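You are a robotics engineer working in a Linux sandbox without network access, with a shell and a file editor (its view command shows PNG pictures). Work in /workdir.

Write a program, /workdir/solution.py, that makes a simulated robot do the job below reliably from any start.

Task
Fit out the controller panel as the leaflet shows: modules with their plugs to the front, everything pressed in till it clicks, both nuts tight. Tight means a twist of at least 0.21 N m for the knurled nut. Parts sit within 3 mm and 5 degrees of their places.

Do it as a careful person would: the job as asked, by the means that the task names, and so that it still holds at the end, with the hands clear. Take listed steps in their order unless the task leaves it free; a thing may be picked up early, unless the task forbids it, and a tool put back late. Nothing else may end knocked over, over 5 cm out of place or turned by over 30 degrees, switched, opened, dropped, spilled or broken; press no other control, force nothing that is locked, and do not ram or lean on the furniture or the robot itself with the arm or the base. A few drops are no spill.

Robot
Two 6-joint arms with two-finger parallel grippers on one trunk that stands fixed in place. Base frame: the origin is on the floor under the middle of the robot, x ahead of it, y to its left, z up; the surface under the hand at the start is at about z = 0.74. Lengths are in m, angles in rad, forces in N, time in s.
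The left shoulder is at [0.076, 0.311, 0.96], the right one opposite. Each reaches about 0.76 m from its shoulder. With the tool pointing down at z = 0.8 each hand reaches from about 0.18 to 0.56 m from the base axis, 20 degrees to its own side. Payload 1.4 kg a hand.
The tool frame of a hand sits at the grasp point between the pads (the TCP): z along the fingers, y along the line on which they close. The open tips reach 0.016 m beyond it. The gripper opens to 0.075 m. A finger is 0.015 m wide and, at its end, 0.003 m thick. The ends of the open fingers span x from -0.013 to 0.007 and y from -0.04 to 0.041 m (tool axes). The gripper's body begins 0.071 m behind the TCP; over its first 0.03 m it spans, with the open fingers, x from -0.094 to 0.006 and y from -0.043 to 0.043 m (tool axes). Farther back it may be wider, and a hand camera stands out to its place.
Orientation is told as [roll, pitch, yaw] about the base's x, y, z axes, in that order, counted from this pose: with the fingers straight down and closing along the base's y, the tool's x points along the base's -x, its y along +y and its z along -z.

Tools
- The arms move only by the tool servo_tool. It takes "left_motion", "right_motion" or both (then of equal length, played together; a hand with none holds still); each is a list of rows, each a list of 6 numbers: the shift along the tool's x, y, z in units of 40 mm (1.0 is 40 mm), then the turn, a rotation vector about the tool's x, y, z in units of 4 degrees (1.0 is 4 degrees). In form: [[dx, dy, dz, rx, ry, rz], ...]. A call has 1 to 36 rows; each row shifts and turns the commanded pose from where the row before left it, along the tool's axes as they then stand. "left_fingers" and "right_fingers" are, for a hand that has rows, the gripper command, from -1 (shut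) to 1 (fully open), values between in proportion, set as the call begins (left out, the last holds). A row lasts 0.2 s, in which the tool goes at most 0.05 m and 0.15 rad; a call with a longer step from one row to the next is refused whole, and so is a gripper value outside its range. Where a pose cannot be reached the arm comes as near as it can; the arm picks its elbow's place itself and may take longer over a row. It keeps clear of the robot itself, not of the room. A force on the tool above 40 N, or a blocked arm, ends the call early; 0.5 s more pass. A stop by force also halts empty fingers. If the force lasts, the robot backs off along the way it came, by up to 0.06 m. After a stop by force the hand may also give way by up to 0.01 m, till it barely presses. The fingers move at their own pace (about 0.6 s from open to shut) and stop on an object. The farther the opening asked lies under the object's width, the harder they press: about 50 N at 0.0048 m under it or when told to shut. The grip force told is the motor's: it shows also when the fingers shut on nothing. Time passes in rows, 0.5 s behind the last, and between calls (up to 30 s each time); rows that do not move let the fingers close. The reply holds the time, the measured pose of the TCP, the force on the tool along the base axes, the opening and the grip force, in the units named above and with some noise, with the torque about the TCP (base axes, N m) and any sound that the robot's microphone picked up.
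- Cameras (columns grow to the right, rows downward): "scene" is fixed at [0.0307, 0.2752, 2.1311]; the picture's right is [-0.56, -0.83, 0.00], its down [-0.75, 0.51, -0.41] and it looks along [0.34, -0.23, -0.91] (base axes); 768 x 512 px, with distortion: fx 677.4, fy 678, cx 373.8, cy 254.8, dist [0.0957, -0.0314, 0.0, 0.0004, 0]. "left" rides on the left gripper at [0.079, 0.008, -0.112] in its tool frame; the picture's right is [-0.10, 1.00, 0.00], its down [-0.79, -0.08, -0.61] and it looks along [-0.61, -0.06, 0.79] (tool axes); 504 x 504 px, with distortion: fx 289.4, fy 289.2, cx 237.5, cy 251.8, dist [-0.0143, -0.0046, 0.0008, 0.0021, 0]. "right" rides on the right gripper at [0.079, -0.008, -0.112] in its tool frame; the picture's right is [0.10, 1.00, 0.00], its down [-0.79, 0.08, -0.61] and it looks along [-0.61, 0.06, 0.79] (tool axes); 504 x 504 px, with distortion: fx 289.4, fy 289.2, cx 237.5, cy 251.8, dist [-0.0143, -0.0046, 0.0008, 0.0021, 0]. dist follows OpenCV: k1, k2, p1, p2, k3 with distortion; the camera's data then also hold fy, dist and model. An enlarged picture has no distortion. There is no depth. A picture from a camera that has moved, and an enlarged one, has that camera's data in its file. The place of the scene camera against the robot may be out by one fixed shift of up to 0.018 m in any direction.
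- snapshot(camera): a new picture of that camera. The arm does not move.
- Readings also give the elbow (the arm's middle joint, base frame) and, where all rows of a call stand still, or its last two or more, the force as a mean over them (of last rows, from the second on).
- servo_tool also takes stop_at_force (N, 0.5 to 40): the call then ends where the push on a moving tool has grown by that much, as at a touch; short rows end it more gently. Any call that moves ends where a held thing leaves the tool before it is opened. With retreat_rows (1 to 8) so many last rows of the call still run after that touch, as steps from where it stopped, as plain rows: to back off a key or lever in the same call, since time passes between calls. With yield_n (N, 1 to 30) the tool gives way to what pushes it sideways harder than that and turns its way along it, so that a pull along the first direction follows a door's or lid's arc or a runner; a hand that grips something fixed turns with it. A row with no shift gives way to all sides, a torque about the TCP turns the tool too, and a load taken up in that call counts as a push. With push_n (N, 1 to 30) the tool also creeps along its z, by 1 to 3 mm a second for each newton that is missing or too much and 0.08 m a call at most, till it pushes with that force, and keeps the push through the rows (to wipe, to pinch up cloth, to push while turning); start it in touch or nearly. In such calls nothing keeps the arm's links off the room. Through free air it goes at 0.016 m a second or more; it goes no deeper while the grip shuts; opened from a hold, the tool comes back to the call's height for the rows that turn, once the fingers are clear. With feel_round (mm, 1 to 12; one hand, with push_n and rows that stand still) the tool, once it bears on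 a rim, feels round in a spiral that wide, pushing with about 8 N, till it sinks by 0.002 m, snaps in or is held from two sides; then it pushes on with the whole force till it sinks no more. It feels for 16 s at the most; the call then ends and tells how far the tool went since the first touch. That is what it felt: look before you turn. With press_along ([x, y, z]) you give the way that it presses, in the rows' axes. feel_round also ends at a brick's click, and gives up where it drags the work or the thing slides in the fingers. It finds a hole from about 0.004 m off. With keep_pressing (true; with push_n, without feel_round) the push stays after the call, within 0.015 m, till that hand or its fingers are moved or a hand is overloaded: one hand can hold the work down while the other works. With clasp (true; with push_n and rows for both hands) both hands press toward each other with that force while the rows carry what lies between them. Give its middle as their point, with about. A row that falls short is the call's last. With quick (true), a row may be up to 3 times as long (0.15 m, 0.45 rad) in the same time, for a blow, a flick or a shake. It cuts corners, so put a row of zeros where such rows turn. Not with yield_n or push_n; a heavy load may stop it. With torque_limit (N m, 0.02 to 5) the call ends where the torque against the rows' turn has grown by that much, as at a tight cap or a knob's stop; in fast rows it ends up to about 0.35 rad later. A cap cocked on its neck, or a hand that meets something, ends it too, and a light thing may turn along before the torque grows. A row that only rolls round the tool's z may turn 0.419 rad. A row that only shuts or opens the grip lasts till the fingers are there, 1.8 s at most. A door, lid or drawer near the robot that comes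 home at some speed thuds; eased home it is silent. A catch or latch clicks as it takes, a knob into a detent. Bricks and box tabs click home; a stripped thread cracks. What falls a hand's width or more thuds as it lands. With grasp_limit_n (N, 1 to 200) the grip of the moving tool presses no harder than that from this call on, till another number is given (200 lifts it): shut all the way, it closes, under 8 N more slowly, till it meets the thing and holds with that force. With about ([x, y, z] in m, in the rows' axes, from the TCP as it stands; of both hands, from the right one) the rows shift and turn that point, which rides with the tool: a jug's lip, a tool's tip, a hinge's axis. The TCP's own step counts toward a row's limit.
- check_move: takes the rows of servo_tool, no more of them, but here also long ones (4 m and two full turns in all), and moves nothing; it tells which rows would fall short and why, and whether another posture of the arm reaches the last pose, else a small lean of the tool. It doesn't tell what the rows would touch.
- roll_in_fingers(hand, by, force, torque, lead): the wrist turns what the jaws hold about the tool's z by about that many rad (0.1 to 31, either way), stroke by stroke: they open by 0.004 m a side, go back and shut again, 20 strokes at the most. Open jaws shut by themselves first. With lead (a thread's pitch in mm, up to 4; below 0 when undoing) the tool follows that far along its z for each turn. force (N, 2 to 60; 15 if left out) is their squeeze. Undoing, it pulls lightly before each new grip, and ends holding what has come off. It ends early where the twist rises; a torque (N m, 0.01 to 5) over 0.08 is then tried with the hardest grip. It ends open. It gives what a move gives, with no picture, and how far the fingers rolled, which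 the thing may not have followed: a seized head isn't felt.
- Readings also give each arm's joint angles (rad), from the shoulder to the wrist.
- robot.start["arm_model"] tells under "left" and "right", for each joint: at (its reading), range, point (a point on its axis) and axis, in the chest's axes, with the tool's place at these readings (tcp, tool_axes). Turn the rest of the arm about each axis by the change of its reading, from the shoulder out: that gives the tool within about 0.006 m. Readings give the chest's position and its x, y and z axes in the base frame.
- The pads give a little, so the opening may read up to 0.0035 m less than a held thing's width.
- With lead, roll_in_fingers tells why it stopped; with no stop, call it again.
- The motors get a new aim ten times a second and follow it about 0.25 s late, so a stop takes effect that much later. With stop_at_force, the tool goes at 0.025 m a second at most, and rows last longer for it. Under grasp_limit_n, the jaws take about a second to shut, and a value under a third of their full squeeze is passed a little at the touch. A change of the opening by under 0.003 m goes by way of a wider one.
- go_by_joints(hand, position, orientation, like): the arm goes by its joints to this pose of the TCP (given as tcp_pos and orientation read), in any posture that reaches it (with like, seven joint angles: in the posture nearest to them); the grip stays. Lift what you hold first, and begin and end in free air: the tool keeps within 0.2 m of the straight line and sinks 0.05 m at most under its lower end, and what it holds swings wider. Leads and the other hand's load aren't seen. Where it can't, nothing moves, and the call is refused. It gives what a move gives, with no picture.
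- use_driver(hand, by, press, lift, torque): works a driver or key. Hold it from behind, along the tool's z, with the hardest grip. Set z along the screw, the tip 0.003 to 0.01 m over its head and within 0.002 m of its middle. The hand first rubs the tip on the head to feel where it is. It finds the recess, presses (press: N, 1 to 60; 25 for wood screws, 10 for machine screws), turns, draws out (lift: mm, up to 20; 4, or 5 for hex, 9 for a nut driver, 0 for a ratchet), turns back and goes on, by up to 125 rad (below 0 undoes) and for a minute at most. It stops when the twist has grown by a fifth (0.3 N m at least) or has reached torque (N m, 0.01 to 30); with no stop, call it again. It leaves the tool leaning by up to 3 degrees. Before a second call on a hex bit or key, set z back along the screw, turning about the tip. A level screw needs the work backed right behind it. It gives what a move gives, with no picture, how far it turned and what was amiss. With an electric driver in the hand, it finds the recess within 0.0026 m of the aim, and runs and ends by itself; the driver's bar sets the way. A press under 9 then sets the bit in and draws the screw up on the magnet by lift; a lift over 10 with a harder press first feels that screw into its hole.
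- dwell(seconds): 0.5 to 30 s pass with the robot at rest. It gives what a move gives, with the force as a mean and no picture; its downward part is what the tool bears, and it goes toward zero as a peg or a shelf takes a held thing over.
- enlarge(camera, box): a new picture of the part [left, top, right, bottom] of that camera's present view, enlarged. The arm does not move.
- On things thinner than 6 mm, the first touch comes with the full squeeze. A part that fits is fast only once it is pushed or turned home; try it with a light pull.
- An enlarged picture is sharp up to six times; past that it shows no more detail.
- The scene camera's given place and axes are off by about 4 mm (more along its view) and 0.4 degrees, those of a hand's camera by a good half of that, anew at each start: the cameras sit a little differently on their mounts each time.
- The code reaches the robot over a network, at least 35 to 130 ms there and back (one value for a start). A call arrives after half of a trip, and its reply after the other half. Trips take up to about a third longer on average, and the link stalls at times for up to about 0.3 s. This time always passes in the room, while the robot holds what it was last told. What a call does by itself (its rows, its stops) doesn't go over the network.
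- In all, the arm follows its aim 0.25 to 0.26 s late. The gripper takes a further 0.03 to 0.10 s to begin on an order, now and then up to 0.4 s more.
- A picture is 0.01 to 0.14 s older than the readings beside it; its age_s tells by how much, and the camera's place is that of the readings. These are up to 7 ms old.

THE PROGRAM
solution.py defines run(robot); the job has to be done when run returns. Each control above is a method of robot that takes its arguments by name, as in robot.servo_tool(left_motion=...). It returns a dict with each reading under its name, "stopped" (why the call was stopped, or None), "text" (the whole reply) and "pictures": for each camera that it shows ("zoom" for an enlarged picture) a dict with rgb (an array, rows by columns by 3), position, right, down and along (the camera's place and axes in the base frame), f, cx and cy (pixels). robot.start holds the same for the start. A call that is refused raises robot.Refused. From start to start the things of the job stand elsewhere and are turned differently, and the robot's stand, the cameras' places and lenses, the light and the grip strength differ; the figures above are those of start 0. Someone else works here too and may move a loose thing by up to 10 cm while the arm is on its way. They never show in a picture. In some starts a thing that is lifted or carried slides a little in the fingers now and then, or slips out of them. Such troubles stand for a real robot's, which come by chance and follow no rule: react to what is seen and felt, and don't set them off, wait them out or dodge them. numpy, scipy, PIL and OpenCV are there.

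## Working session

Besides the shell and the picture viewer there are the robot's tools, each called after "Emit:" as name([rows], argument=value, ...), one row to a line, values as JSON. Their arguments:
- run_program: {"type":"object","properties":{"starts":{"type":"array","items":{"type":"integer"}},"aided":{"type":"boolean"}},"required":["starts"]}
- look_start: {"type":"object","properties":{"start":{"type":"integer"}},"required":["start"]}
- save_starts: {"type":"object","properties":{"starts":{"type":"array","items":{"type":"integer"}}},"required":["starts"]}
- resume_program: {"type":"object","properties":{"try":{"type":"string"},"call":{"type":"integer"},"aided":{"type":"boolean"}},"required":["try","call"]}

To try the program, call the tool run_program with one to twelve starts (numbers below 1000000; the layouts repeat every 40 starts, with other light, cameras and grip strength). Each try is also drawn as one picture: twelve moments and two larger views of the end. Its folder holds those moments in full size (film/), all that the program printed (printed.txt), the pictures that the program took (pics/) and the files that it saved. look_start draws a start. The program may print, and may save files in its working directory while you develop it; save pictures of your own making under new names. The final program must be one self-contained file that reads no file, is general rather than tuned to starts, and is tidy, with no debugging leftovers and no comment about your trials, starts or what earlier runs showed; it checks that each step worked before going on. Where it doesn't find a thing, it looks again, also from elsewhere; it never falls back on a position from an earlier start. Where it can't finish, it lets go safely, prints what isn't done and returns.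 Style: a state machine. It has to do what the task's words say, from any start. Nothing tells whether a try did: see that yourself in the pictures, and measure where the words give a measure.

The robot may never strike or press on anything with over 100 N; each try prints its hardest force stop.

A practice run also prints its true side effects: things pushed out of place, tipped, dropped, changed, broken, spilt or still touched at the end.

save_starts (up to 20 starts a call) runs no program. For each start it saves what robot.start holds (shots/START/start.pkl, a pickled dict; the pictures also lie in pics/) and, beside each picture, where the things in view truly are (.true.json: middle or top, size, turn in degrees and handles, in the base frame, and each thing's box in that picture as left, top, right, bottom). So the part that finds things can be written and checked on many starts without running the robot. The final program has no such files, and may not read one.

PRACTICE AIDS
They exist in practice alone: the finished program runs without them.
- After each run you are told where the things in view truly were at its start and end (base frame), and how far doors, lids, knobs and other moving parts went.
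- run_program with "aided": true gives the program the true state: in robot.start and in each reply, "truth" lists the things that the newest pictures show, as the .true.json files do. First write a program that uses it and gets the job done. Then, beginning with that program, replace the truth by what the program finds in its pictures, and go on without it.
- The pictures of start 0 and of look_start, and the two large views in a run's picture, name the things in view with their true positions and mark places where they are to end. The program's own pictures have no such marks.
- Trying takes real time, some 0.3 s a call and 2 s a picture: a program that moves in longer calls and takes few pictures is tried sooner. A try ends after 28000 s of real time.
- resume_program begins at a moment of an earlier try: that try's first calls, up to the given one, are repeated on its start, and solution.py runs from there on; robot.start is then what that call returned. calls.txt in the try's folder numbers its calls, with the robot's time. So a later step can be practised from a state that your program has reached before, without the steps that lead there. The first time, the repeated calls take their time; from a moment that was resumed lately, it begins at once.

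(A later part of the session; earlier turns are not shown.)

```bash
cd /workdir; cat src/h_job.py
```

```text
# ---------------------------------------------------------------- the job

FOUND = 0.56


class Job:
    """The state machine. Each state is a method that does one step, checks it and gives the next state."""

    def __init__(self, robot):
        self.robot = robot
        self.panel = Thing("panel", panel_shape())
        self.waiting = parts_list(self.panel)
        self.fixtures = [Thing("plug rack", rack_shape(192, 9)), Thing("fuse rack", rack_shape(114, 14)),
                         Thing("rest", rest_shape())]
        self.things = [self.panel] + self.fixtures + self.waiting
        self.hands = [Hand(robot, side, self.things) for side in HANDS]
        self.scene_fix = np.eye(4)
        self.ghosts = []
        self.tries = collections.Counter()
        self.part = self.hand = self.move = self.planner = self.descent = self.miss = self.strokes = self.heights = None

    def run(self):
        state = self.survey
        while state is not None:
            self.tries[state.__name__] += 1
            if self.tries[state.__name__] > (45 if state in (self.land, self.adjust, self.push, self.screw) else 8):
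                state = self.finish
            try:
                state = state()
            except (Trouble, self.robot.Refused) as trouble:
                print(f"{state.__name__}: {trouble}")
                state = None if state == self.finish else self.recover

    # ------------------------------------------------------------ looking

    def scene_view(self):
        """The scene camera's view of the work area, sharpened by enlarged pictures, with both arms out of the way."""
        for hand in self.hands:
            hand.park()
        whole = Picture(self.robot.snapshot(camera="scene")["pictures"]["scene"])
        pixels = whole.project([(x, y, TABLE_Z + 0.02) for x in (0.31, 0.83) for y in (-0.48, 0.48)])
        low, high = pixels.min(0).clip(0, whole.size), pixels.max(0).clip(0, whole.size)
        size = whole.size * whole.focal[0] * 0.75 * MM / np.linalg.norm(whole.eye - (0.57, 0, TABLE_Z))
        counts = np.ceil((high - low) / (0.9 * size)).astype(int)
        pictures = [whole]
        for corner in itertools.product(*map(np.linspace, low, high - size, counts)):
            reply = self.robot.enlarge(camera="scene", box=[int(v) for v in np.r_[corner, corner + size]])
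            pictures.append(Picture(reply["pictures"]["zoom"]))
        for picture in pictures:
            picture.pose = self.scene_fix @ picture.pose
        return Overview(pictures)

    def search_for(self, things, view, doubt, ghosts=()):
        """Searches a view for the things, the larger ones first, and notes those that it shows."""
        order = ["module", "rack", "bar", "relay", "fuse", "plug", "nut", "rest"]
        old = {thing: thing.pose for thing in things}
        for thing in things:
            thing.pose = None
        for thing in sorted(things, key=lambda thing: order.index(thing.name.split()[-1])):
            fit = search(view, thing, [other for other in self.things if other.pose is not None] + list(ghosts))
            if fit.score > (FOUND if thing.loose else 0.35):
                thing.lies(fit.pose, fit.doubt + doubt)
        for kind in (MODULE, PLUG):
            self.tell_grey_from_white([part for part in self.waiting if part.kind is kind and part.pose is not None
                                       and part.colour in ("grey", "white")], view)
        for thing, pose in old.items():
            if thing.pose is None and pose is not None and not any(
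                    other.pose is not None and other.loose and np.linalg.norm(other.pose[:3, 3] - pose[:3, 3]) < 15 * MM
                    for other in self.things):
                thing.pose = pose

    @staticmethod
    def tell_grey_from_white(pair, view):
        if len(pair) == 2:
            grey, white = (view.lightness(part.shape, part.pose) for part in pair)
            if grey > 1.1 * white > 20:
                pair[0].pose, pair[1].pose = pair[1].pose, pair[0].pose

    def search_by_hand(self, hand, point):
        """Looks down on a point of the table with a hand's camera and searches there for what is missing."""
        self.use(hand)
        picture = hand.look_at(np.asarray(point))
        hand.sight(self.panel, picture)
        picture.pose = hand.pose @ hand.mount
        missing = [thing for thing in self.things if thing.pose is None]
        self.search_for(missing, Overview([picture]), doubt_of((6, 6, 1), (0.5, 0.5, 2)))

    def use(self, hand):
        self.hand = hand
        for other in self.hands:
            if other is not hand:
                other.park()

    def survey(self):
        """Finds the panel, and by it how the scene camera truly stands, and then all other things."""
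        view = self.scene_view()
        fit = search(view, self.panel, [])
        if fit.score < 0.45:
            return self.survey_by_hand
        seen = fit_pose([view], self.panel.shape, fit.pose, doubt_of((10, 10, 12), (0.5, 0.5, 1)), (), (7, 4, 3, 3)).pose
        self.panel.lies(frame((*seen[:2, 3], TABLE_Z)) @ yawed(yaw_of(seen)), doubt_of(0.15, 0.07))
        self.scene_fix = self.panel.pose @ inv(seen)
        view.pose = self.scene_fix @ view.pose
        self.search_for(self.things[1:], view, doubt_of((2.5, 2.5, 0.3), (0.3, 0.3, 2)))
        return self.calibrate

    def survey_by_hand(self):
        """Looks for the panel with the hands' cameras, where the scene camera doesn't show it."""
        for hand, y in itertools.product(self.hands, (0.05, 0.25)):
            self.use(hand)
            fit = search(Overview([hand.look_at(np.array([0.55, y * hand.way]))]), self.panel, [])
            if fit.score > 0.4:
                self.panel.lies(frame((*fit.pose[:2, 3], TABLE_Z)) @ yawed(yaw_of(fit.pose)), doubt_of(0.15, 0.07))
                return self.calibrate
        return self.finish

    def calibrate(self):
        """Lets each hand learn how its camera sits and how far its arm is out, by looking at the panel."""
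        for hand in self.hands:
            self.use(hand)
            hand.calibrate()
            seen = 0
            for x, y, z, lean in ((-105, 100, 190, 10), (-25, 30, 140, 35)):
                hand.travel(self.panel.pose @ shift(x, y * hand.way, z) @ leaning(0, lean * DEG), FULL_OPENING, 3)
                seen += hand.sight(self.panel, hand.picture())
            if not seen:
                return self.survey
        return self.tour

    def find(self):
        """Looks for all waiting parts anew with the scene camera."""
        self.search_for(list(self.waiting), self.scene_view(), doubt_of((3, 3, 0.3), (0.3, 0.3, 2)), self.ghosts)
        return self.tour

    def tour(self):
        """Goes over the table with the hands' cameras for as long as a part is missing."""
        spots = [(0.52, 0.32), (0.68, 0.3), (0.55, 0.03), (0.36, 0.12), (0.36, 0.42)]
        visits = [(hand, (x, y * hand.way)) for (x, y), hand in itertools.product(spots, self.hands)]
        for hand, point in visits:
            if all(part.pose is not None for part in self.waiting):
                break
            self.search_by_hand(hand, point)
        return self.choose

    def look_around(self):
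        """The part isn't where it was known to be: looks for it around there."""
        part = self.part
        ghost = Thing("ghost", part.shape, True).lies(part.pose)
        part.pose = None
        self.search_by_hand(self.hand, ghost.pose[:2, 3])
        if part.pose is not None:
            return self.choose
        self.ghosts = self.ghosts[-3:] + [ghost]
        return self.find

    # ------------------------------------------------------------ choosing

    def choose(self):
        """Takes up the next part in the leaflet's order; of two like parts, the one that is easier to get."""
        if not self.waiting:
            return self.finish
        self.part = part = self.waiting[0]
        twin = next((other for other in self.waiting[1:] if other.name == part.name and other.pose is not None), None)
        if twin is not None:
            costs = []
            for _ in range(2):
                move = None if part.pose is None else self.plan_for(part).next_move()
                costs.append(np.inf if move is None else move.cost)
                self.swap(part, twin)
            if costs[1] < costs[0] or part.pose is None:
                self.swap(part, twin)
        return self.find if part.pose is None else self.plan

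    @staticmethod
    def swap(part, twin):
        part.pose, part.doubt, twin.pose, twin.doubt = twin.pose, twin.doubt, part.pose, part.doubt

    def plan_for(self, part, things=None):
        return Planner(self.hands, part, self.things if things is None else things)

    def plan(self):
        """Finds a move for the part or, where loose parts are in the way, for one of these."""
        self.planner = self.plan_for(self.part)
        if self.part is self.waiting[0]:
            self.move = self.planner.next_move()
        else:
            self.move = self.planner.to_stand(False) or self.planner.to_stand(True)
        if self.move is not None:
            self.use(self.move.hand)
            return self.approach
        move = self.plan_for(self.part, [thing for thing in self.things if not thing.loose]).next_move()
        if move is not None:
            poses = np.array([self.part.footing @ move.entry, move.target @ move.held])
            for other in self.waiting:
                if other is not self.part and not np.isfinite(
                        strain(move.hand, poses, [move.span + 8, move.width + 2], Terrain([other]))).all():
                    self.part = other
                    return self.plan
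        return self.find

    # ------------------------------------------------------------ picking up

    def above(self, height):
        """The tool's pose for the planned grip, raised till the fingertips are so many mm over the part."""
        pose = self.part.footing @ self.move.entry
        top = apply(self.part.pose, self.part.shape.corners)[:, 2].max()
        return raised(pose, top + height * MM - apply(pose, PAD * MM)[:, 2].min())

    def approach(self):
        """Goes over the part and makes sure that it is still there."""
        hand, part, move = self.hand, self.part, self.move
        openings = np.minimum(move.span + np.array([18, 13, 8]), FULL_OPENING)
        costs = strain(hand, np.array([part.footing @ move.entry] * 3), openings, self.planner.terrain)
        hand.travel(self.above(25), openings[np.argmin(costs + [0, 0.3, 1])])
        planned = part.pose
        if not hand.sight(part, hand.picture()):
            return self.look_around
        moved = gap(planned, part.pose)
        return self.plan if np.linalg.norm(moved[:3]) > 8 * MM or np.linalg.norm(moved[3:]) > 10 * DEG else self.pick

    def pick(self):
        """Lowers the fingers around the part, shuts them and lifts it."""
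        hand, part, move = self.hand, self.part, self.move
        for height in (6, 3):
            hand.move([self.above(height)], 0.5 if height > 3 else 0.2)
            if not hand.sight(part, hand.close_up(part, part.pose)):
                return self.look_around
            aside = (inv(self.above(height)) @ hand.pose)[1, 3] / MM
            if abs(aside) < (hand.opening - move.span) / 2 - 2.5:
                break
        entry = part.footing @ move.entry
        hand.move([entry], 0.2)
        short = gap(entry, hand.pose)[2]
        if short > 1.5 * MM:
            hand.move([raised(entry, -0.5 * short)], 0.2)
        if gap(entry, hand.pose)[2] > 5 * MM:
            hand.lift(30)
            return self.plan
        slide = (inv(hand.pose) @ entry)[:3, 3] * (1, 0, 1)
        hand.send(hand.aim, 0, still=3)
        if not move.width - 4.5 < hand.opening < move.width + 7:
            hand.grip(min(move.span + 12, FULL_OPENING))
            hand.lift(30)
            return self.look_around
        hand.load, hand.hold = part, frame(slide) @ inv(move.held)
        origin, part.pose = part.footing, None
        hand.lift(45, 0.5)
        picture = hand.close_up(part, hand.pose @ hand.hold)
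        if hand.sight_load(picture, 3, 3) or hand.sight_load(picture, 8, 15):
            return self.carry
        self.move.target = origin
        return self.set_down

    def carry(self):
        """Chooses where to take the part, as it now lies in the fingers."""
        self.move = self.planner.with_load(self.hand)
        if self.move is None:
            return self.finish
        if not self.move.final:
            return self.set_down
        return self.hover

    def set_down(self):
        """Stands the part on the table, to be taken anew."""
        hand, part, target = self.hand, self.part, self.move.target
        hand.travel(raised(target, 25 * MM) @ inv(hand.hold))
        hand.sight_load(hand.close_up(part, hand.pose @ hand.hold), 3, 4)
        hand.move([raised(target, 14 * MM) @ inv(hand.hold)], 0.3)
        Descent(hand, target @ inv(hand.hold), target[:3, 3]).run(2.0)
        hand.relax()
        spot = (hand.pose @ hand.hold)[:3, 3]
        part.lies(frame((*spot[:2], target[2, 3]), target[:3, :3]), doubt_of((6, 6, 0.5), (0.7, 0.7, 4)))
        hand.release(8)
        hand.lift(30)
        return self.choose

    # ------------------------------------------------------------ fitting

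    def over_seat(self, height):
        """The tool's pose with the part so many mm above where it first touches the panel."""
        part, target = self.part, self.move.target
        return raised(target, part.goal[2, 3] + (part.kind.touch + height) * MM - target[2, 3]) @ inv(self.hand.hold)

    def hover(self):
        """Brings the part over its seat and measures both."""
        hand, part = self.hand, self.part
        point = raised(part.goal, part.kind.touch * MM)[:3, 3]
        hand.travel(self.over_seat(32))
        picture, hold = hand.picture(), hand.hold
        seen = hand.sight_load(picture, 2, 2) or hand.sight_load(picture, 8, 15)
        if not (hand.sight(self.panel, picture, point) and seen):
            hand.lift(20)
            return self.hover
        if np.linalg.norm(gap(hold, hand.hold)[3:]) > 6 * DEG:
            return self.carry
        hand.move([self.over_seat(15)], 0.3)
        picture = hand.close_up(part, hand.pose @ hand.hold, part.goal)
        hand.sight(self.panel, picture, point)
        hand.sight_load(picture, 1, 1)
        self.descent = Descent(hand, self.over_seat(0), point)
        hand.sounds.clear()
        return self.land

    def land(self):
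        """Lands the part lightly on its socket and looks whether it is in line."""
        hand, part, descent = self.hand, self.part, self.descent
        descent.run()
        pose = hand.load_in_place()
        if pose is None:
            return self.back_off
        self.miss = gap(descent.goal @ hand.hold, pose)
        aside = np.abs(self.miss[:2]).max() / MM + abs(self.miss[5]) * BAR_HOLE * (part.kind is BAR)
        if self.miss[2] < -1.2 * MM or aside < 1.5 + 0.1 * descent.runs:
            return self.push
        return self.adjust

    def adjust(self):
        if self.descent.runs >= 9:
            return self.back_off
        self.descent.take_out(self.miss)
        return self.land

    def back_off(self):
        self.hand.relax()
        self.hand.lift(25)
        return self.hover

    def push(self):
        """Pushes the part in, with a wiggle if need be. One that came in aslant is only pushed partway."""
        hand, part, descent = self.hand, self.part, self.descent
        touch = part.kind.touch
        if part.kind is BAR:
            force, enough = 6, touch / 2
        elif part.kind is NUT:
            force, enough = 5, touch - THREAD_START - 1.5
        elif tilt_of(self.move.target) > 1 * DEG:
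            force, enough = 7, 2.5
        else:
            force, enough = descent.hardest, touch - 1.2
        steer = -2 * self.miss[:2] / max(np.linalg.norm(self.miss[:2]), 1 * MM)
        sunk = 0.0
        for wiggle in (0, 1.5):
            descent.press(force, touch, steer, wiggle, 0.1 * wiggle * (part.kind is BAR))
            if hand.heard("snap"):
                return self.let_go
            pose = hand.load_in_place()
            sunk = sunk if pose is None else (part.goal[2, 3] - pose[2, 3]) / MM + touch
            if sunk > enough:
                return self.let_go
        return self.let_go if sunk > (3.5 if part.kind.foot else enough - 2.5) else self.adjust

    def let_go(self):
        hand, part = self.hand, self.part
        hand.relax()
        part.lies(hand.pose @ hand.hold, doubt_of(2, 2))
        hand.release(5)
        hand.lift(32)
        return self.reach_nut if part.kind is NUT else self.check

    def check(self):
        """Looks whether the part sits in its place, and whether it has clicked."""
        hand, part = self.hand, self.part
        seat = nudged(part.pose, -part.off_seat(part.pose))
        picture = hand.close_up(part, seat, raised(seat, 10 * MM))
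        hand.sight(self.panel, picture, seat[:3, 3])
        clicked = hand.heard("snap")
        guess = seat if clicked or part.kind is BAR else between(seat, part.pose, 0.8)
        fit = hand.find(part, picture, guess, doubt_of((1, 1, 3), 2), seat[:3, 3])
        if fit.score < SEEN:
            return self.fitted if clicked else self.look_around
        part.pose = fit.pose
        off = part.off_seat(fit.pose)
        if clicked and off[2] < 4.5 * MM:
            return self.fitted
        if np.abs(off[:2]).max() > 4 * MM or off[2] > (part.kind.touch + 0.5) * MM or np.linalg.norm(off[3:]) > 10 * DEG:
            return self.choose
        return self.fitted if off[2] < 1.5 * MM and (part.kind is BAR or self.tries["press"] >= 3) else self.press

    def press(self):
        """Presses the part home with the shut fingertips, in the posture that lets an arm press hardest."""
        part = self.part
        top = apply(part.goal, (4 * MM * (part.kind is MODULE), 0, 0))
        top[2] = apply(part.pose, (0, 0, part.kind.height * MM))[2]
        poses = np.array([frame(top) @ shift(*-apply(tool, FINGER_TIP)) @ tool for tool in
                          (leaning(yaw * DEG, lean * DEG) for yaw in range(-45, 46, 15) for lean in range(10, 61, 5))])
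        terrain = Terrain([thing for thing in self.things if thing is not part])
        costs = [strain(hand, raised(poses, 2 * MM), 0, terrain) + (hand is not self.hand)
                 - [hand.hardest(q, top) for q in hand.solve(poses)] for hand in self.hands]
        side, best = np.unravel_index(np.argmin(costs), np.shape(costs))
        hand = self.hands[side]
        self.use(hand)
        hand.travel(raised(poses[best], 16 * MM), 0)
        hand.sight(self.panel, hand.picture(), top)
        descent = Descent(hand, poses[best], top)
        hand.sounds.clear()
        descent.run()
        for wiggle in (0, 1.5):
            if not hand.heard("snap"):
                descent.press(descent.hardest, 3, wiggle=wiggle)
        hand.relax()
        hand.move([raised(hand.pose, 20 * MM)], 0.4, 40)
        return self.check

    # ------------------------------------------------------------ the nuts

    def measure_nut(self):
        """How many mm the nut stands over its seat; None where it isn't seen on its stud."""
        hand, part = self.hand, self.part
        picture = hand.close_up(part, part.pose, part.goal)
        hand.sight(self.panel, picture, part.pose[:3, 3])
        fit = hand.find(part, picture, part.pose, doubt_of((0.7, 0.7, 2.5), 1), part.pose[:3, 3])
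        if fit.score < SEEN:
            return None
        part.pose = raised(part.goal, fit.pose[2, 3] - part.goal[2, 3])
        return (part.pose[2, 3] - part.goal[2, 3]) / MM

    def reach_nut(self):
        """Brings the open fingers around the nut on its stud."""
        part = self.part
        part.pose = raised(part.goal, THREAD_START * MM)
        self.strokes = Strokes(self.hands, part, Terrain([thing for thing in self.things if thing is not part]))
        self.use(self.strokes.hand)
        self.hand.travel(self.strokes.start(THREAD_START + 22), Strokes.OPENING)
        height = self.measure_nut()
        if height is None:
            return self.look_around
        self.hand.move([self.strokes.start(height + 6)], 0.3)
        self.hand.sight(self.panel, self.hand.close_up(part, part.pose), part.pose[:3, 3])
        self.hand.move([self.strokes.start(height)], 0.2)
        self.heights = [height]
        return self.screw

    def screw(self):
        """Gives the nut a stroke with a light grip, which slips once the nut is down, and watches it sink."""
        heights = self.heights
        self.strokes.turn(heights[-1])
        self.strokes.go_back(heights[-1])
        height = self.measure_nut()
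        if height is None:
            self.hand.lift(30)
            return self.reach_nut
        heights.append(height)
        if len(heights) > 2 and heights[-3] - height < 0.35 and height < 1.5:
            return self.tighten
        return self.screw

    def tighten(self):
        """Twists the nut with a firm grip till it stands against the torque."""
        self.strokes.tighten(self.heights[-1])
        self.hand.lift(40)
        return self.fitted

    def fitted(self):
        """Counts the part as one with the panel from now on."""
        self.panel.shape = self.panel.shape.joined(self.part.shape, self.part.seat)
        self.waiting.remove(self.part)
        self.things.remove(self.part)
        self.tries.clear()
        return self.choose

    # ------------------------------------------------------------ trouble and the end

    def recover(self):
        """After a move was cut short: backs off upward, and carries on or looks anew."""
        hand = self.hand
        if hand is None or self.panel.pose is None:
            return self.survey
        if hand.load and (hand.opening < 4 or "left the tool" in (hand.reply["stopped"] or "")):
            hand.load = None
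        hand.send(hand.q + hand.lag[:, 0], None if hand.load else min(hand.opening + 8, FULL_OPENING))
        hand.glide([hand.aloft(raised(hand.pose, 20 * MM))], 0.5)
        return self.carry if hand.load else self.find

    def finish(self):
        """Puts down what a hand still holds, takes both hands away and tells what isn't done."""
        if self.waiting:
            print("Not done:", ", ".join(part.name for part in self.waiting))
        else:
            print("The panel is fitted out.")
        for hand in self.hands:
            hand.park()


def run(robot):
    Job(robot).run()
```

```bash
cd /workdir; cat src/g_plan.py; cat devtail.py; cat plan.py starts.py
```

```text
# ---------------------------------------------------------------- planning a move

class Terrain:
    """The heights of the things on the table, each grown by a few margins."""

    MARGINS = (0, 2, 5, 12)

    def __init__(self, things):
        heights = np.zeros((np.ptp(WORK_AREA, axis=0) / MM).astype(int), np.uint8)
        solids = [apply(thing.pose, solid[2]) for thing in things if thing.pose is not None
                  for solid in thing.shape.solids]
        for points in sorted(solids, key=lambda points: points[:, 2].max()):
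            hull = cv2.convexHull(np.round((points[:, :2] - WORK_AREA[0])[:, ::-1] / MM * 8).astype(np.int32))
            cv2.fillConvexPoly(heights, hull, round((points[:, 2].max() - TABLE_Z) / MM), cv2.LINE_8, 3)
        heights = cv2.erode(heights, np.ones((2, 2)))
        discs = [cv2.getStructuringElement(cv2.MORPH_ELLIPSE, (2 * m + 1, 2 * m + 1)) for m in self.MARGINS]
        self.heights = [cv2.dilate(heights, disc) for disc in discs]

    def crowding(self, poses, points):
        """For each pose, into how many of the margins the points reach."""
        counts = [np.zeros(0, int)]
        last = np.array(self.heights[0].shape) - 1
        for first in range(0, len(poses), 300):
            some = poses[first:first + 300, :3]
            places = np.float32((some[..., :3] @ points.T + some[..., 3:] - np.r_[WORK_AREA[0], TABLE_Z][:, None]) / MM)
            pose, point = np.nonzero(places[:, 2] < self.heights[0].max() + 6)
            x, y, z = places[pose, :, point].T
            cells = (x + 1).astype(int).clip(0, last[0]), (y + 1).astype(int).clip(0, last[1])
            counts.append(sum(np.bincount(pose[z < heights[cells] + np.where(heights[cells] > 0, margin / 3, 0) - 0.3],
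                                          minlength=len(some)) > 0
                              for margin, heights in zip(self.MARGINS, self.heights)))
        return np.concatenate(counts)


class Grips:
    """Ways to grip a part: the tool's poses in the part's frame before and after the fingers shut."""

    def __init__(self, rows):
        self.rows = rows
        self.entry, self.held = (np.reshape([row[i] for row in rows], (-1, 4, 4)) for i in (0, 1))
        self.span, self.width, self.cost = (np.array([row[i] for row in rows], float) for i in (2, 3, 4))

    def only(self, indices):
        return Grips([self.rows[i] for i in indices])


@functools.lru_cache(maxsize=None)
def grips_of(kind, up, fine=True):
    """The grips on a part that lies with this axis upward; the coarse ones are enough for looking ahead."""
    body = kind.make(PAINT["grey"]).solids[0][2]
    level = np.roll(up, 1)
    rows = []
    for heading in np.arange(0, 360, 90 if kind is not NUT else 15 if fine else 360) * DEG:
        forward = turned_about(np.array(up), heading, level)
        box = frame(body.mean(0), np.c_[forward, np.cross(up, forward), up])
        length, width, height = np.ptp(apply(inv(box), body), axis=0) / MM
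        depths = [depth for depth in kind.depths if depth < height + 6] or [height - 1]
        if width > 60:
            continue
        for lean in range(-60, 71, 5 if fine else 15):
            tool = leaning(0, lean * DEG)
            x, _, z = apply(tool, PAD).T
            for depth in depths if fine else depths[::2]:
                lift = height / 2 - depth - z.min()
                touching = np.abs(z + lift) < height / 2
                for ahead in np.array([0, -0.15, -0.3, 0.15] if fine and kind is not NUT else [0]) * length:
                    forth = ahead - x[touching].mean()
                    area = (touching & (np.abs(x + forth) < length / 2)).sum() * 1.5 ** 2
                    cost = ((max(depths) - depth) / 6 + abs(ahead) / 10 + abs(lean - 20) / 40 + max(0, 140 - area) / 60)
                    for skew in kind.skews if fine else [0]:
                        span = min(width / np.cos(skew * DEG) + 1.7 * depth * abs(np.tan(skew * DEG)), 62)
                        entry, held = (box @ shift(ahead) @ yawed(angle) @ shift(forth - ahead, 0, lift) @ tool
                                       for angle in (skew * DEG, 0))
                        rows.append((entry, held, round(span), round(width), cost + abs(skew) / 12, (heading, lean)))
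    return Grips(rows)


class Move:
    """One hand takes a part with a grip and brings it to a target, which is its seat or a stand on the table."""

    def __init__(self, hand, part, grip, target, final, cost):
        self.hand, self.part, self.target, self.final, self.cost = hand, part, target, final, cost
        self.entry, self.held, self.span, self.width = grip[:4]


def strain(hand, poses, openings, terrain):
    """How awkward each tool pose is; endless where it is out of reach or the gripper would hit something."""
    openings = np.broadcast_to(openings, poses.shape[:-2])
    slack = np.minimum(hand.slack(poses), hand.slack(raised(poses, 40 * MM)) + 0.03)
    cost = np.where(slack > 0.05, 8 * np.maximum(0.25 - slack, 0), np.inf)
    for opening in np.unique(openings[np.isfinite(cost)]):
        shape = gripper_shape(round(opening))
        these = np.isfinite(cost) & (openings == opening)
        cost[these] += np.where((poses[these][:, 2, :3] @ shape.corners.T).min(1) + poses[these][:, 2, 3]
                                < TABLE_Z, np.inf, 0)
        these &= np.isfinite(cost)
        cost[these] += np.array([0, 0.2, 0.8, 2, np.inf])[terrain.crowding(poses[these], shape.skin)]
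    return cost


def seats_of(part):
    """The poses in which the hand may leave a part at its place, with what each costs."""
    if part.kind is NUT:
        return np.array([part.goal @ shift(z=THREAD_START) @ yawed(yaw * DEG) for yaw in range(0, 360, 15)]), np.zeros(24)
    seats = [(np.eye(4), 0)]
    if part.kind is MODULE:
        seats += [(shift(z=6) @ frame(R=turn([roll * DEG, 0, 0])), 1.5) for roll in (-4.5, 4.5)]
    else:
        seats += [(shift(z=8), 0.3)] if part.kind is BAR else [(shift(z=2.5), 1.5)]
        seats += [(seat @ yawed(np.pi), cost) for seat, cost in seats]
    return np.array([part.goal @ seat for seat, _ in seats]), np.array([cost for _, cost in seats])


def seating_cost(hand, part, held, widths, terrain):
    """For each seat and each grip, how awkward it is to leave the part there."""
    seats, costs = seats_of(part)
    return seats, strain(hand, seats[:, None] @ held, widths + 2, terrain) + costs[:, None]


def stands_for(part, terrain, any_way):
    """Poses on the free table near the robot in which a part can be put down."""
    turns = [(0, 0, 0)] if part.kind is not FUSE else []
    if any_way and part.kind.foot:
        turns += [(90, 0, 0), (-90, 0, 0), (0, 90, 0), (0, -90, 0)]
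    stands = [frame((x, y, TABLE_Z - (part.shape.corners @ R.T)[:, 2].min()), turn(UP * yaw * DEG) @ R)
              for R in (turn(np.array(rotvec) * DEG) for rotvec in turns)
              for x in (0.36, 0.43) for y in np.linspace(-0.24, 0.24, 5)
              for yaw in range(0, 360, 30)]
    stands = np.reshape(stands, (-1, 4, 4))
    footprint = part.shape.skin[::4]
    return stands[terrain.crowding(stands + np.outer(np.r_[UP, 0], (0, 0, 0, 0.2 * MM)), footprint) == 0]


class Planner:
    """Finds the next move that brings a part nearer to its seat, among the other things as they lie."""

    def __init__(self, hands, part, things):
        self.hands, self.part = hands, part
        self.terrain = Terrain([thing for thing in things if thing is not part])
        self.known_stands = {}

    def takes(self, hand, grips):
        return grips.cost + strain(hand, self.part.footing @ grips.entry, grips.span + 8, self.terrain)

    def to_seat(self):
        """The best move straight to the seat, if there is one."""
        moves = []
        for hand in self.hands:
            grips = grips_of(self.part.kind, upward_axis(self.part.pose))
            seats, _ = seats_of(self.part)
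            grips = grips.only(np.flatnonzero((hand.slack(seats[:, None] @ grips.held) > 0.05).any(0)))
            taking = self.takes(hand, grips)
            grips, taking = grips.only(np.flatnonzero(np.isfinite(taking))), taking[np.isfinite(taking)]
            seats, seating = seating_cost(hand, self.part, grips.held, grips.width, self.terrain)
            moves += self.cheapest(hand, grips, seats, taking + seating, True)
        return min(moves, key=lambda move: move.cost, default=None)

    def cheapest(self, hand, grips, targets, costs, final):
        if not np.isfinite(costs).any():
            return []
        target, grip = np.unravel_index(costs.argmin(), costs.shape)
        return [Move(hand, self.part, grips.rows[grip], targets[target], final, costs.min())]

    def stands(self, any_way):
        """The stands, and for each what the way on from there to the seat costs."""
        if any_way in self.known_stands:
            return self.known_stands[any_way]
        stands = stands_for(self.part, self.terrain, any_way)
        grips = Grips([row for up in {upward_axis(stand) for stand in stands}
                       for row in grips_of(self.part.kind, up, False).rows])
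        onward = np.full(len(stands), np.inf)
        links = [(grips.cost + strain(hand, stands[:, None] @ grips.held, grips.span + 8, self.terrain),
                  seating_cost(hand, self.part, grips.held, grips.width, self.terrain)[1].min(0))
                 for hand in self.hands]
        for _ in range(3):
            for handling, seating in links:
                rest = np.minimum(seating, 5 + (handling + onward[:, None]).min(0, initial=np.inf))
                onward = np.minimum(onward, (handling + rest).min(1, initial=np.inf))
        self.known_stands[any_way] = stands, onward
        return stands, onward

    def to_stand(self, any_way):
        """The best move to a stand from which the part can go on, if there is one."""
        stands, onward = self.stands(any_way)
        stands, onward = stands[np.isfinite(onward)], onward[np.isfinite(onward)]
        moves = []
        for hand in self.hands:
            grips = grips_of(self.part.kind, upward_axis(self.part.pose))
            taking = self.takes(hand, grips)
            best = {grips.rows[i][5]: i for i in np.argsort(-taking) if np.isfinite(taking[i])}
            grips, taking = grips.only(best.values()), taking[list(best.values())]
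            leaving = strain(hand, stands[:, None] @ grips.held, grips.span + 8, self.terrain)
            moves += self.cheapest(hand, grips, stands, 4 + taking + leaving + 0.7 * onward[:, None], False)
        return min(moves, key=lambda move: move.cost, default=None)

    def next_move(self):
        return self.to_seat() or self.to_stand(False) or self.to_stand(True)

    def with_load(self, hand):
        """The best move for the part as it lies in the fingers, if there is one."""
        held, width = inv(hand.hold), round(hand.opening + 1)
        grips = Grips([(held, held, width, width, 0.0)])
        moves = self.cheapest(hand, grips, *seating_cost(hand, self.part, grips.held, grips.width, self.terrain), True)
        for any_way, limit in ((False, np.inf), (True, np.inf), (True, 50)):
            if not moves:
                stands, onward = self.stands(any_way)
                leaving = strain(hand, stands[:, None] @ grips.held, width + 8, self.terrain)
                moves = self.cheapest(hand, grips, stands, leaving + np.minimum(onward, limit)[:, None], False)
        return moves[0] if moves else None


# ======== development instrumentation (not part of the final program)
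import pickle as _pickle, time as _time, traceback as _tb
_LOG = open('log.txt', 'w'); _REC = []; _N = [0]; _T = [0.0]; _LOOKS = []
np.set_printoptions(precision=1, suppress=True, linewidth=220)
def log(*a):
    print(f'[{_N[0]} {_T[0]:.0f}s]', *a, file=_LOG, flush=True)
def md(v): return np.r_[v[:3] * 1e3, v[3:] / DEG]
def pr(T): return np.r_[T[:3, 3] * 1e3, turn_of(T[:3, :3]) / DEG]
_STD = ('t:', 'left_', 'right_', 'chest ', 'left joints', 'right joints')
class Spy:
    def __init__(s, robot): s._r = robot; s.start = robot.start; s.Refused = robot.Refused
    def __getattr__(s, name):
        def call(**k):
            r = getattr(s._r, name)(**k); _N[0] += 1; _T[0] = r.get('t', _T[0])
            for shot in r.get('pictures', {}).values(): shot['call'] = _N[0]
            _REC.append((name, k, {a: b if a != 'pictures' else {c: {e: f for e, f in d.items() if e != 'rgb'} for c, d in b.items()} for a, b in r.items()}))
            extra = [l for l in r['text'].split('\n') if l and not l.startswith(_STD + ('stops so far',))]
            if (extra and name not in ('snapshot', 'enlarge')) or r['stopped']: log('   >>', name, r['stopped'], ' | '.join(extra)[:400])
            return r
        return call
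_pinit = Picture.__init__
def _pi(self, shot, *a, **k):
    _pinit(self, shot, *a, **k); self.call = shot.get('call', 0)
Picture.__init__ = _pi
_find = find_pose
def find_pose(pictures, shape, guess, doubt, pivot, others=(), **k):
    t = _time.process_time(); f = _find(pictures, shape, guess, doubt, pivot, others, **k)
    name = next((th.name for th in _THINGS if th.shape is shape), '?')
    own = apply(inv(guess), pivot)
    log(f'   fit#{len(_LOOKS)} {name} {f.score:.2f}/{f.count} d', md(np.r_[apply(f.pose, own) - pivot, gap(guess, f.pose)[3:]]), 'prior', md(np.sqrt(np.diag(doubt))), 'post', md(np.sqrt(np.diag(f.doubt))) if f.doubt is not None else None, f'{_time.process_time() - t:.1f}s')
    _LOOKS.append(dict(name=name, pics=[(p.call, p.pose.copy(), p.grain) for p in pictures], shape=(shape.solids, shape.edges), guess=guess, doubt=doubt, pivot=pivot, pose=f.pose, score=f.score, post=f.doubt, others=[(o.solids, T, s) for o, T, s in others]))
    return f
_correct = Arm.correct; _FIX = []
def _co(self, thing, fit, point):
    _FIX.append(dict(side=self.side, name=thing.name, q=self.q.copy(), sense=self.sense.copy(), seen=inv(self.pose) @ fit.pose, pose=thing.pose.copy(), post=fit.doubt, point=point, call=_N[0], aim=self.aim.copy()))
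    return _correct(self, thing, fit, point)
Arm.correct = _co
_THINGS = []
_hinit = Hand.__init__
def _hi(self, robot, side, things):
    global _THINGS
    _THINGS = things; _hinit(self, robot, side, things)
Hand.__init__ = _hi
def _desc(m):
    if m is None: return 'NONE'
    G = m.target @ m.held; lean = np.degrees(np.arccos(-G[2, 2])); hd = lambda T: np.degrees(np.arctan2(-T[0, 1], T[1, 1]))
    tip = apply(m.held, FINGER_TIP * MM) / MM
    return (f"{m.hand.side} lean {lean:.0f} " + (f"from {hd(m.part.pose @ m.entry):.0f} " if m.part.pose is not None else '') + f"to {hd(G):.0f} tip {tip.round(0)} skew {np.degrees(np.linalg.norm(gap(m.entry, m.held)[3:])):.0f} "
            + (f'seat dz {(m.target[2, 3] - m.part.goal[2, 3]) / MM:.0f}' if m.final else f'stand {pr(m.target)}') + f' cost {m.cost:.1f}')
def _wrap(name):
    inner = getattr(Job, name)
    def state(self):
        log(f'== {name}', self.part.name if self.part else '')
        t = _time.process_time(); nxt = inner(self); h = self.hand
        if name in ('survey', 'find', 'tour', 'look_around'):
            log('   ', ' | '.join(f'{th.name} {None if th.pose is None else pr(th.pose).round(0)}' for th in self.things if name == 'survey' or th is self.part or th.pose is None))
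        if name in ('plan', 'carry'): log('   ', _desc(self.move))
        if name == 'land' and self.miss is not None: log('    miss', md(self.miss), 'F', h.reading('wrist_force'))
        if name == 'push': log('    read', md(self.part.off_seat(h.pose @ h.hold)), 'hardest', round(self.descent.hardest, 1))
        if name == 'pick' and h.load: log('    opening', round(h.opening, 1), 'hold vs plan', pr(self.move.held @ h.hold))
        if name in ('screw', 'reach_nut') and self.heights: log('    height', round(self.heights[-1], 2), 'start err', md(gap(self.strokes.start(self.heights[-1]), h.pose)))
        if name == 'check' and self.part.pose is not None: log('    off seat', md(self.part.off_seat(self.part.pose)))
        if _time.process_time() - t > 4: log(f'    cpu {_time.process_time() - t:.0f}s')
        if _T[0] > _LIMIT[0]: raise SystemExit
        return nxt
    state.__name__ = name; setattr(Job, name, state)
_finish = Job.finish
def _skip(self):
    if not self.waiting or self.panel.pose is None or not _SKIP: return _finish(self)
    log('!!!! GIVING UP on', self.waiting[0].name); print('gave up on', self.waiting[0].name)
    self.tries.clear(); h = self.hand
    if h is not None:
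        h.load = None; h.send(h.q + h.lag[:, 0], min(h.opening + 12, 75), grasp_limit_n=200); h.glide([h.aloft(raised(h.pose, .03))], .5)
    p = self.waiting.pop(0)
    self.waiting[:] = [o for o in self.waiting if not (p.kind is MODULE and o.kind is PLUG and o.colour == p.colour)]
    return self.choose
_skip.__name__ = 'finish'; Job.finish = _skip
for _n, _f in list(vars(Job).items()):
    if callable(_f) and getattr(_f, '__code__', None) is not None and _f.__code__.co_argcount == 1 and _n not in ('run', 'scene_view', 'measure_nut') and not _n.startswith('_'): _wrap(_n)
_search = search
def search(view, thing, known):
    f = _search(view, thing, known); log(f'   search {thing.name} {f.score:.2f}'); return f
_lip = Hand.load_in_place
def _li(self):
    p = _lip(self); log('    in place', None if p is None else md(self.load.off_seat(p))); return p
Hand.load_in_place = _li
def _note(self, what, info):
    h = self.hand; J = h.chain.jacobian(h.q, self.axis); W = np.linalg.solve(J.T, (h.aim - h.q) * STIFFNESS)
    log('   ', what, info if what != 'stroke' else '', 'open', round(h.opening, 1), 'grip', h.reading('finger_force'), 'head', round(np.degrees(np.arctan2(-h.pose[0, 1], h.pose[1, 1])), 1), 'tcp', (h.pose[:3, 3] - self.axis) * 1e3, 'lag', (h.aim - h.q) * 1e3, 'T', h.reading('wrist_torque') * 100, 'F', h.reading('wrist_force'))
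Strokes.note = _note
_LIMIT = [800]; _SKIP = True
def _start_number(robot):
    p = np.array(robot.start['pictures']['scene']['position'])
    return next((n for n, q in _STARTS.items() if np.linalg.norm(p - q) < 1e-3), None)
_survey = Job.calibrate
def _sv(self):
    nxt = _survey(self); n = _start_number(self.robot); keep = _PLAN.get(n)
    global _TORQUES
    _TORQUES = (.2, .3, .4, .5, .6, .7, .8, 1.0, 1.2, 1.5, 1.8) if n in _CRACK else (.15, .25, .35, .45)
    if keep is not None and len(self.waiting) == 20: self.waiting[:] = [self.waiting[i] for i in keep]
    return nxt
_sv.__name__ = 'calibrate'; Job.calibrate = _sv
_run = run
def run(robot):
    try: _run(Spy(robot))
    except SystemExit: print('dev time limit')
    except Exception: log(_tb.format_exc()); print(_tb.format_exc()[-600:])
    finally: _pickle.dump(dict(start={a: b for a, b in robot.start.items() if a != 'pictures'}, rec=_REC, looks=_LOOKS, fix=_FIX), open('rec.pkl', 'wb'))
_M = list(range(10)); _R = list(range(10, 17)); _B = [17, 18, 19]
_PLAN = {0: _M, 1: _B, 10: _B, 12: _B, 17: _B, 18: _B, 6: _B, 7: _B, 19: _B}
_CRACK = {7, 12, 18}
_STARTS = {0: [0.0307, 0.2752, 2.1311], 1: [0.0615, 0.8863, 1.78], 2: [0.2545, -0.5245, 1.6951], 3: [0.2145, 0.0134, 1.8436], 4: [0.3161, 0.5757, 1.6531], 5: [0.2686, 0.6819, 1.5719], 6: [0.0708, -0.489, 1.6395], 7: [0.276, -0.2013, 1.8475], 8: [0.3165, 0.712, 1.5427], 9: [0.1974, 0.1722, 1.8273], 10: [0.117, 0.8942, 1.8165], 11: [0.1326, 0.9152, 1.7886], 12: [0.3328, -0.6984, 1.4596], 13: [0.1785, 0.0387, 1.8306], 14: [0.2329, -0.5054, 1.6965], 15: [0.0621, 0.2636, 2.142], 16: [0.2724, -0.0146, 1.8644], 17: [0.2678, 0.778, 1.4493], 18: [0.1345, -0.4932, 1.6674], 19: [0.303, -0.0007, 1.8694]}
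```

```bash
cd /workdir; cat src/a_geo.py src/c_parts.py
```

```text
import collections
import dataclasses
import functools
import itertools

import cv2
import numpy as np
from scipy import ndimage
from scipy.spatial import ConvexHull
from scipy.spatial.transform import Rotation

MM = 1e-3
DEG = np.pi / 180
TABLE_Z = 0.74
UP = np.array([0.0, 0.0, 1.0])
TOOL_DOWN = np.diag([-1.0, 1.0, -1.0])
HANDS = ("left", "right")


# ---------------------------------------------------------------- poses

def unit(v):
    v = np.asarray(v, float)
    return v / np.maximum(np.linalg.norm(v, axis=-1, keepdims=True), 1e-12)


def turn(rotvec):
    return cv2.Rodrigues(np.asarray(rotvec, float))[0]


def turn_of(R):
    return Rotation.from_matrix(R).as_rotvec()


def turned_about(axis, angle, v):
    angle = np.asarray(angle)[..., None]
    along = (v @ axis)[..., None] * axis
    return along + (v - along) * np.cos(angle) + np.cross(axis, v) * np.sin(angle)


def angle_about(axis, u, v):
    """The turn about the axis that takes u toward v."""
    return np.arctan2(np.cross(u, v) @ axis, (u * v).sum(-1) - (u @ axis) * (v @ axis))


def turn_between(u, v):
    axis = unit(np.cross(u, v))
    return axis * angle_about(axis, u, v)


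def frame(p=(0, 0, 0), R=None):
    T = np.eye(4)
    T[:3, 3] = p
    if R is not None:
        T[:3, :3] = R
    return T


def shift(x=0.0, y=0.0, z=0.0):
    """A shift given in millimetres."""
    return frame(np.array([x, y, z]) * MM)


def yawed(angle):
    return frame(R=turn(UP * angle))


def leaning(yaw, lean):
    """Tool turn with the closing line level and the tips leaning away from the camera."""
    return frame(R=turn(UP * yaw) @ turn([0, -lean, 0]) @ TOOL_DOWN)


def inv(T):
    return frame(-T[:3, :3].T @ T[:3, 3], T[:3, :3].T)


def apply(T, points):
    return np.asarray(points) @ T[:3, :3].T + T[:3, 3]


def nudged(T, step, pivot=None):
    """T shifted by step[:3] and turned by step[3:] about the pivot (outer axes)."""
    pivot = T[:3, 3] if pivot is None else pivot
    R = turn(step[3:])
    return frame(pivot + step[:3] + R @ (T[:3, 3] - pivot), R @ T[:3, :3])


def gap(T, goal):
    """The step that nudges T onto the goal."""
    return np.r_[goal[:3, 3] - T[:3, 3], turn_of(goal[:3, :3] @ T[:3, :3].T)]


def between(T, goal, share):
    return nudged(T, gap(T, goal) * share)


def raised(T, height):
    return frame(UP * height) @ T


def yaw_of(T):
    return np.arctan2(T[1, 0] - T[0, 1], T[0, 0] + T[1, 1])


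def tilt_of(T):
    return np.arccos(np.clip(T[2, 2], -1, 1))


def upward_axis(T):
    axis = np.abs(T[2, :3]).argmax()
    return tuple(np.eye(3)[axis] * np.sign(T[2, axis]))


def wrapped(angle, period=2 * np.pi):
    return (angle + period / 2) % period - period / 2


# ---------------------------------------------------------------- the things of the job (mm)

PAINT = {
    "grey": (115, 122, 128), "white": (215, 218, 218), "yellow": (200, 175, 40), "blue": (45, 90, 185),
    "red": (175, 50, 48), "orange": (220, 125, 45), "teal": (40, 150, 158), "green": (60, 155, 72),
    "black": (46, 47, 50), "socket": (75, 72, 72), "plate": (185, 180, 165), "steel": (155, 158, 155),
    "brass": (182, 143, 47), "mirror": (0, 0, 0),
}

# The panel's frame lies in the middle of its plate, on the table, with x pointing away from the robot.
BAYS = [(43.5, 62.0 - 31.0 * i, 16.0) for i in range(5)]
RELAY_SOCKETS = [(-46.6, 96.0 - 30.0 * i, 19.4) for i in range(4)]
FUSE_HOLDERS = [(-46.6, -72.0 - 26.0 * i, 21.4) for i in range(3)]
STUDS = [(-46.6, 128.0), (-46.6, -26.0)]
STUD_SHOULDER = 54.1
STUD_TOP = 78.0
THREAD_START = 7.0
BAR_HOLE = 77.0
MODULE_SOCKET = -12.6


def panel_shape():
    shape = Shape().box((7.4, 79.2), around(0, 83.8), (3, BAYS[0][2]), PAINT["black"])
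    shape.box(around(1, 84), around(0, 154), (0, 3), PAINT["plate"], creases=False)
    for x, y, z in BAYS:
        shape.opening(rectangle(around(x, 23.1), around(y, 11.25)), z, PAINT["black"])
    for x, y, z in RELAY_SOCKETS:
        shape.box(around(x, 22.9), around(y, 12.9), (3, z), PAINT["socket"])
        for side in (-1, 1):
            shape.opening(rectangle(around(x, 9.05), around(y + side * 6.5, 1.12)), z, PAINT["socket"])
    for x, y, z in FUSE_HOLDERS:
        shape.box(around(x, 19.8), around(y, 7.9), (3, z), PAINT["black"])
        for side in (-1, 1):
            shape.opening(rectangle(around(x + side * 7.95, 4.2), around(y, 0.92)), z, PAINT["black"])
    for side in (-1, 1):
        shape.box((21.1, 65.1), sorted((side * 101.0, side * 125.4)), (3, 29.5), PAINT["steel"])
        shape.box((21.1, 65.1), sorted((side * 125.4, side * 137.6)), (3, 29.5), PAINT["blue"])
    for x, y in STUDS:
        shape.prism(polygon(x, y, 7, 6), 3, STUD_SHOULDER, PAINT["steel"])
        shape.prism(polygon(x, y, 4, 16), STUD_SHOULDER, STUD_TOP, PAINT["steel"], smooth=True, creases=False)
    return shape


def module_shape(paint):
    shape = Shape().box(around(0, 28), around(0, 14), (10, 64), paint, radius=1.0)
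    shape.box(around(0, 22), around(0, 11), (0, 10), PAINT["black"])
    return shape.opening(rectangle(around(MODULE_SOCKET, 9.6), around(0, 6.25)), 64, paint)


def plug_shape(paint):
    shape = Shape().box(around(0, 12), around(0, 9), (6, 21.8), paint, radius=1.0)
    return shape.box(around(0, 8), around(0, 6), (0, 6), PAINT["black"])


def relay_shape(paint):
    shape = Shape().box(around(0, 14), around(0, 11), (8.6, 40), paint, radius=1.3)
    shape.box(around(0, 14), around(0, 11), (6, 8.6), PAINT["black"])
    for side in (-1, 1):
        shape.box(around(0, 8), around(side * 6.5, 0.8), (0, 6), None)
    return shape


def fuse_shape(paint):
    shape = Shape().box(around(0, 14.5), around(0, 4.5), (11, 32), paint, radius=1.1)
    for side in (-1, 1):
        shape.box(around(side * 7.9, 3.9), around(0, 0.8), (0, 11), None)
    return shape


def bar_shape(paint):
    shape = Shape().box(around(0, 91), around(0, 11), (0, 8), paint, radius=0.5)
    for side in (-1, 1):
        shape.opening(polygon(side * BAR_HOLE, 0, 4.6, 12), 8, paint)
    return shape


def nut_shape(paint):
    shape = Shape().prism(polygon(0, 0, 13.8, 24), 5.3, 15.7, paint, 0.8, smooth=True, flanks=PAINT["mirror"])
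    shape.prism(polygon(0, 0, 8, 12), 0, 5.3, None)
    return shape.opening(polygon(0, 0, 4.2, 12), 15.7, paint)


def rack_shape(length, height):
    shape = Shape().box(around(0, 20), around(0, length / 2), (0, height), PAINT["black"])
    for side in (-1, 1):
        shape.box(around(0, 7), sorted((side * length / 2, side * (length / 2 + 11))), (0, 3), PAINT["black"])
    return shape


def rest_shape():
    shape = Shape().box(around(0, 6), around(0, 41), (0, 3), PAINT["black"])
    for side in (-1, 1):
        shape.box(around(0, 20), around(side * 45, 4), (0, 10), PAINT["black"])
    return shape


@dataclasses.dataclass(frozen=True)
class Kind:
    """A sort of part. Its frame lies under its middle."""

    name: str
    make: object
    height: float
    foot: float  # how far it reaches into its socket
    touch: float  # how far above its seat it first meets the panel
    period: float  # the turn after which it looks the same
    depths: tuple  # how far under its top the fingertips may go
    skews: tuple = (0,)  # by how many degrees the fingers may come down askew and turn it as they shut


MODULE = Kind("module", module_shape, 64, 10, 10, 2 * np.pi, (20, 17, 14), (0, -20, 20))
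PLUG = Kind("plug", plug_shape, 22, 6, 6, np.pi, (13.5, 11))
RELAY = Kind("relay", relay_shape, 40, 5.6, 6, np.pi, (20, 17, 14, 11))
FUSE = Kind("fuse", fuse_shape, 32, 11, 11, np.pi, (17, 14, 7.5))
BAR = Kind("bar", bar_shape, 8, 0, STUD_TOP - STUD_SHOULDER, np.pi, (13, 10, 6.5), (0, -15, 15, -30, 30, -45, 45))
NUT = Kind("nut", nut_shape, 15.7, 0, STUD_TOP - STUD_SHOULDER - BAR.height, 0, (12.5, 10))


class Thing:
    """Something on the table, with its pose and the doubt about that pose as far as they are known."""

    def __init__(self, name, shape, loose=False):
        self.name, self.shape, self.loose = name, shape, loose
        self.pose = self.doubt = None

    def lies(self, pose, doubt=None):
        self.pose, self.doubt = pose, doubt
        return self


class Part(Thing):
    """A part to be fitted, with its seat in the panel's frame."""

    def __init__(self, kind, colour, panel, x, y, rim, yaw=0.0):
        super().__init__(f"{colour} {kind.name}", kind.make(PAINT[colour]), True)
        self.kind, self.colour, self.panel = kind, colour, panel
        self.seat = shift(x, y, rim - kind.foot) @ yawed(yaw)

    @property
    def goal(self):
        return self.panel.pose @ self.seat

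    @property
    def footing(self):
        """Its pose as it would be if it lay level."""
        up = self.pose[:3, :3] @ upward_axis(self.pose)
        middle = apply(self.pose, self.shape.solids[0][2].mean(0))
        level = nudged(self.pose, np.r_[0, 0, 0, turn_between(up, UP)], middle)
        low = [apply(pose, self.shape.corners)[:, 2].min() for pose in (self.pose, level)]
        return raised(level, max(low[0], TABLE_Z) - low[1])

    def off_seat(self, pose):
        """The step from the seat, turned as near to the pose as the part's symmetry lets it be, to that pose."""
        yaw = yaw_of(inv(self.goal) @ pose)
        return gap(self.goal @ yawed(yaw - (wrapped(yaw, self.kind.period) if self.kind.period else 0)), pose)


def parts_list(panel):
    """The parts in the leaflet's order."""
    colours = ("grey", "white", "yellow", "blue", "red")
    modules = [Part(MODULE, colour, panel, *bay) for colour, bay in zip(colours, BAYS)]
    plugs = [Part(PLUG, colour, panel, x + MODULE_SOCKET, y, z - MODULE.foot + MODULE.height)
             for colour, (x, y, z) in zip(colours, BAYS)]
    relays = [Part(RELAY, colour, panel, *socket)
              for colour, socket in zip(("orange", "teal", "teal", "orange"), RELAY_SOCKETS)]
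    fuses = [Part(FUSE, colour, panel, *holder) for colour, holder in zip(("yellow", "green", "red"), FUSE_HOLDERS)]
    bar = Part(BAR, "steel", panel, *np.mean(STUDS, 0), STUD_SHOULDER, np.pi / 2)
    nuts = [Part(NUT, "brass", panel, *stud, STUD_SHOULDER + BAR.height) for stud in STUDS]
    return modules + plugs + relays + fuses + [bar] + nuts


# ---------------------------------------------------------------- the gripper (mm, in the tool's frame)

FINGER_TIP = np.array([7.0, 0.0, 16.0])
PAD = np.array([(x, 0, z) for x in np.arange(-23, 7.1, 1.5) for z in np.arange(-14, 16.1, 1.5)
                if x > max(-15 + 0.91 * (z - 3.7), -15 + 0.6 * (z - 3.7))])


@functools.lru_cache(maxsize=None)
def gripper_shape(opening, camera=True):
    """The gripper, with or without its camera, at an opening in whole millimetres."""
    shape = Shape()
    knee = [(7.2, 0, -11.3), (7.2, 7.5, -11.3), (-24, 0, -11.3), (-24, 7.5, -11.3)]
    tip = [(7, 0, 16), (7, 2.9, 16), (-3.8, 0, 16), (-3.8, 2.9, 16), (-15, 0, 3.7), (-15, 5, 3.7)]
    root = [(7.2, 0, -66), (7.2, 26, -66), (7.2, 26, -55), (-42, 0, -40), (-75, 0, -66), (-75, 26, -66)]
    for side, piece in itertools.product((-1, 1), (tip + knee, knee + root)):
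        shape.hull([(x, side * (y + opening / 2), z) for x, y, z in piece])
    shape.box((-94, 8), around(0, 45), (-101, -64), None)
    shape.box((-80, -8), around(0, 36), (-190, -101), None)
    if not camera:
        return shape
    shape.box((-8, 70), around(0, 12), (-135, -105), None)
    cube = np.array(list(itertools.product((-14, 14), (-22, 22), (-26, 2))))
    return shape.hull(cube @ turn([0, -37.6 * DEG, 0]).T + (79, 0, -112))


def finger_edges(opening):
    """Those edges of the two fingers that the hand's camera sees."""
    shape = Shape()
    outline = np.array([(-41.6, 0, -40), (-14.9, 0, 3.7), (-3.75, 0, 15.8), (7, 0, 16), (7, 2.84, 16),
                        (7.2, 7.5, -11.3), (7.2, 25.7, -55)]) * MM
    for side in (-1, 1):
        line = (outline + (0, opening / 2, 0)) * (1, side, 1)
        for i, ends in enumerate(zip(line, line[1:])):
            face = (0, -side, 0) if i < 3 else (1, 0, 0)
            shape.edge(*ends[::-side], face, face, PAINT["black"], 0, True)
    return shape
```

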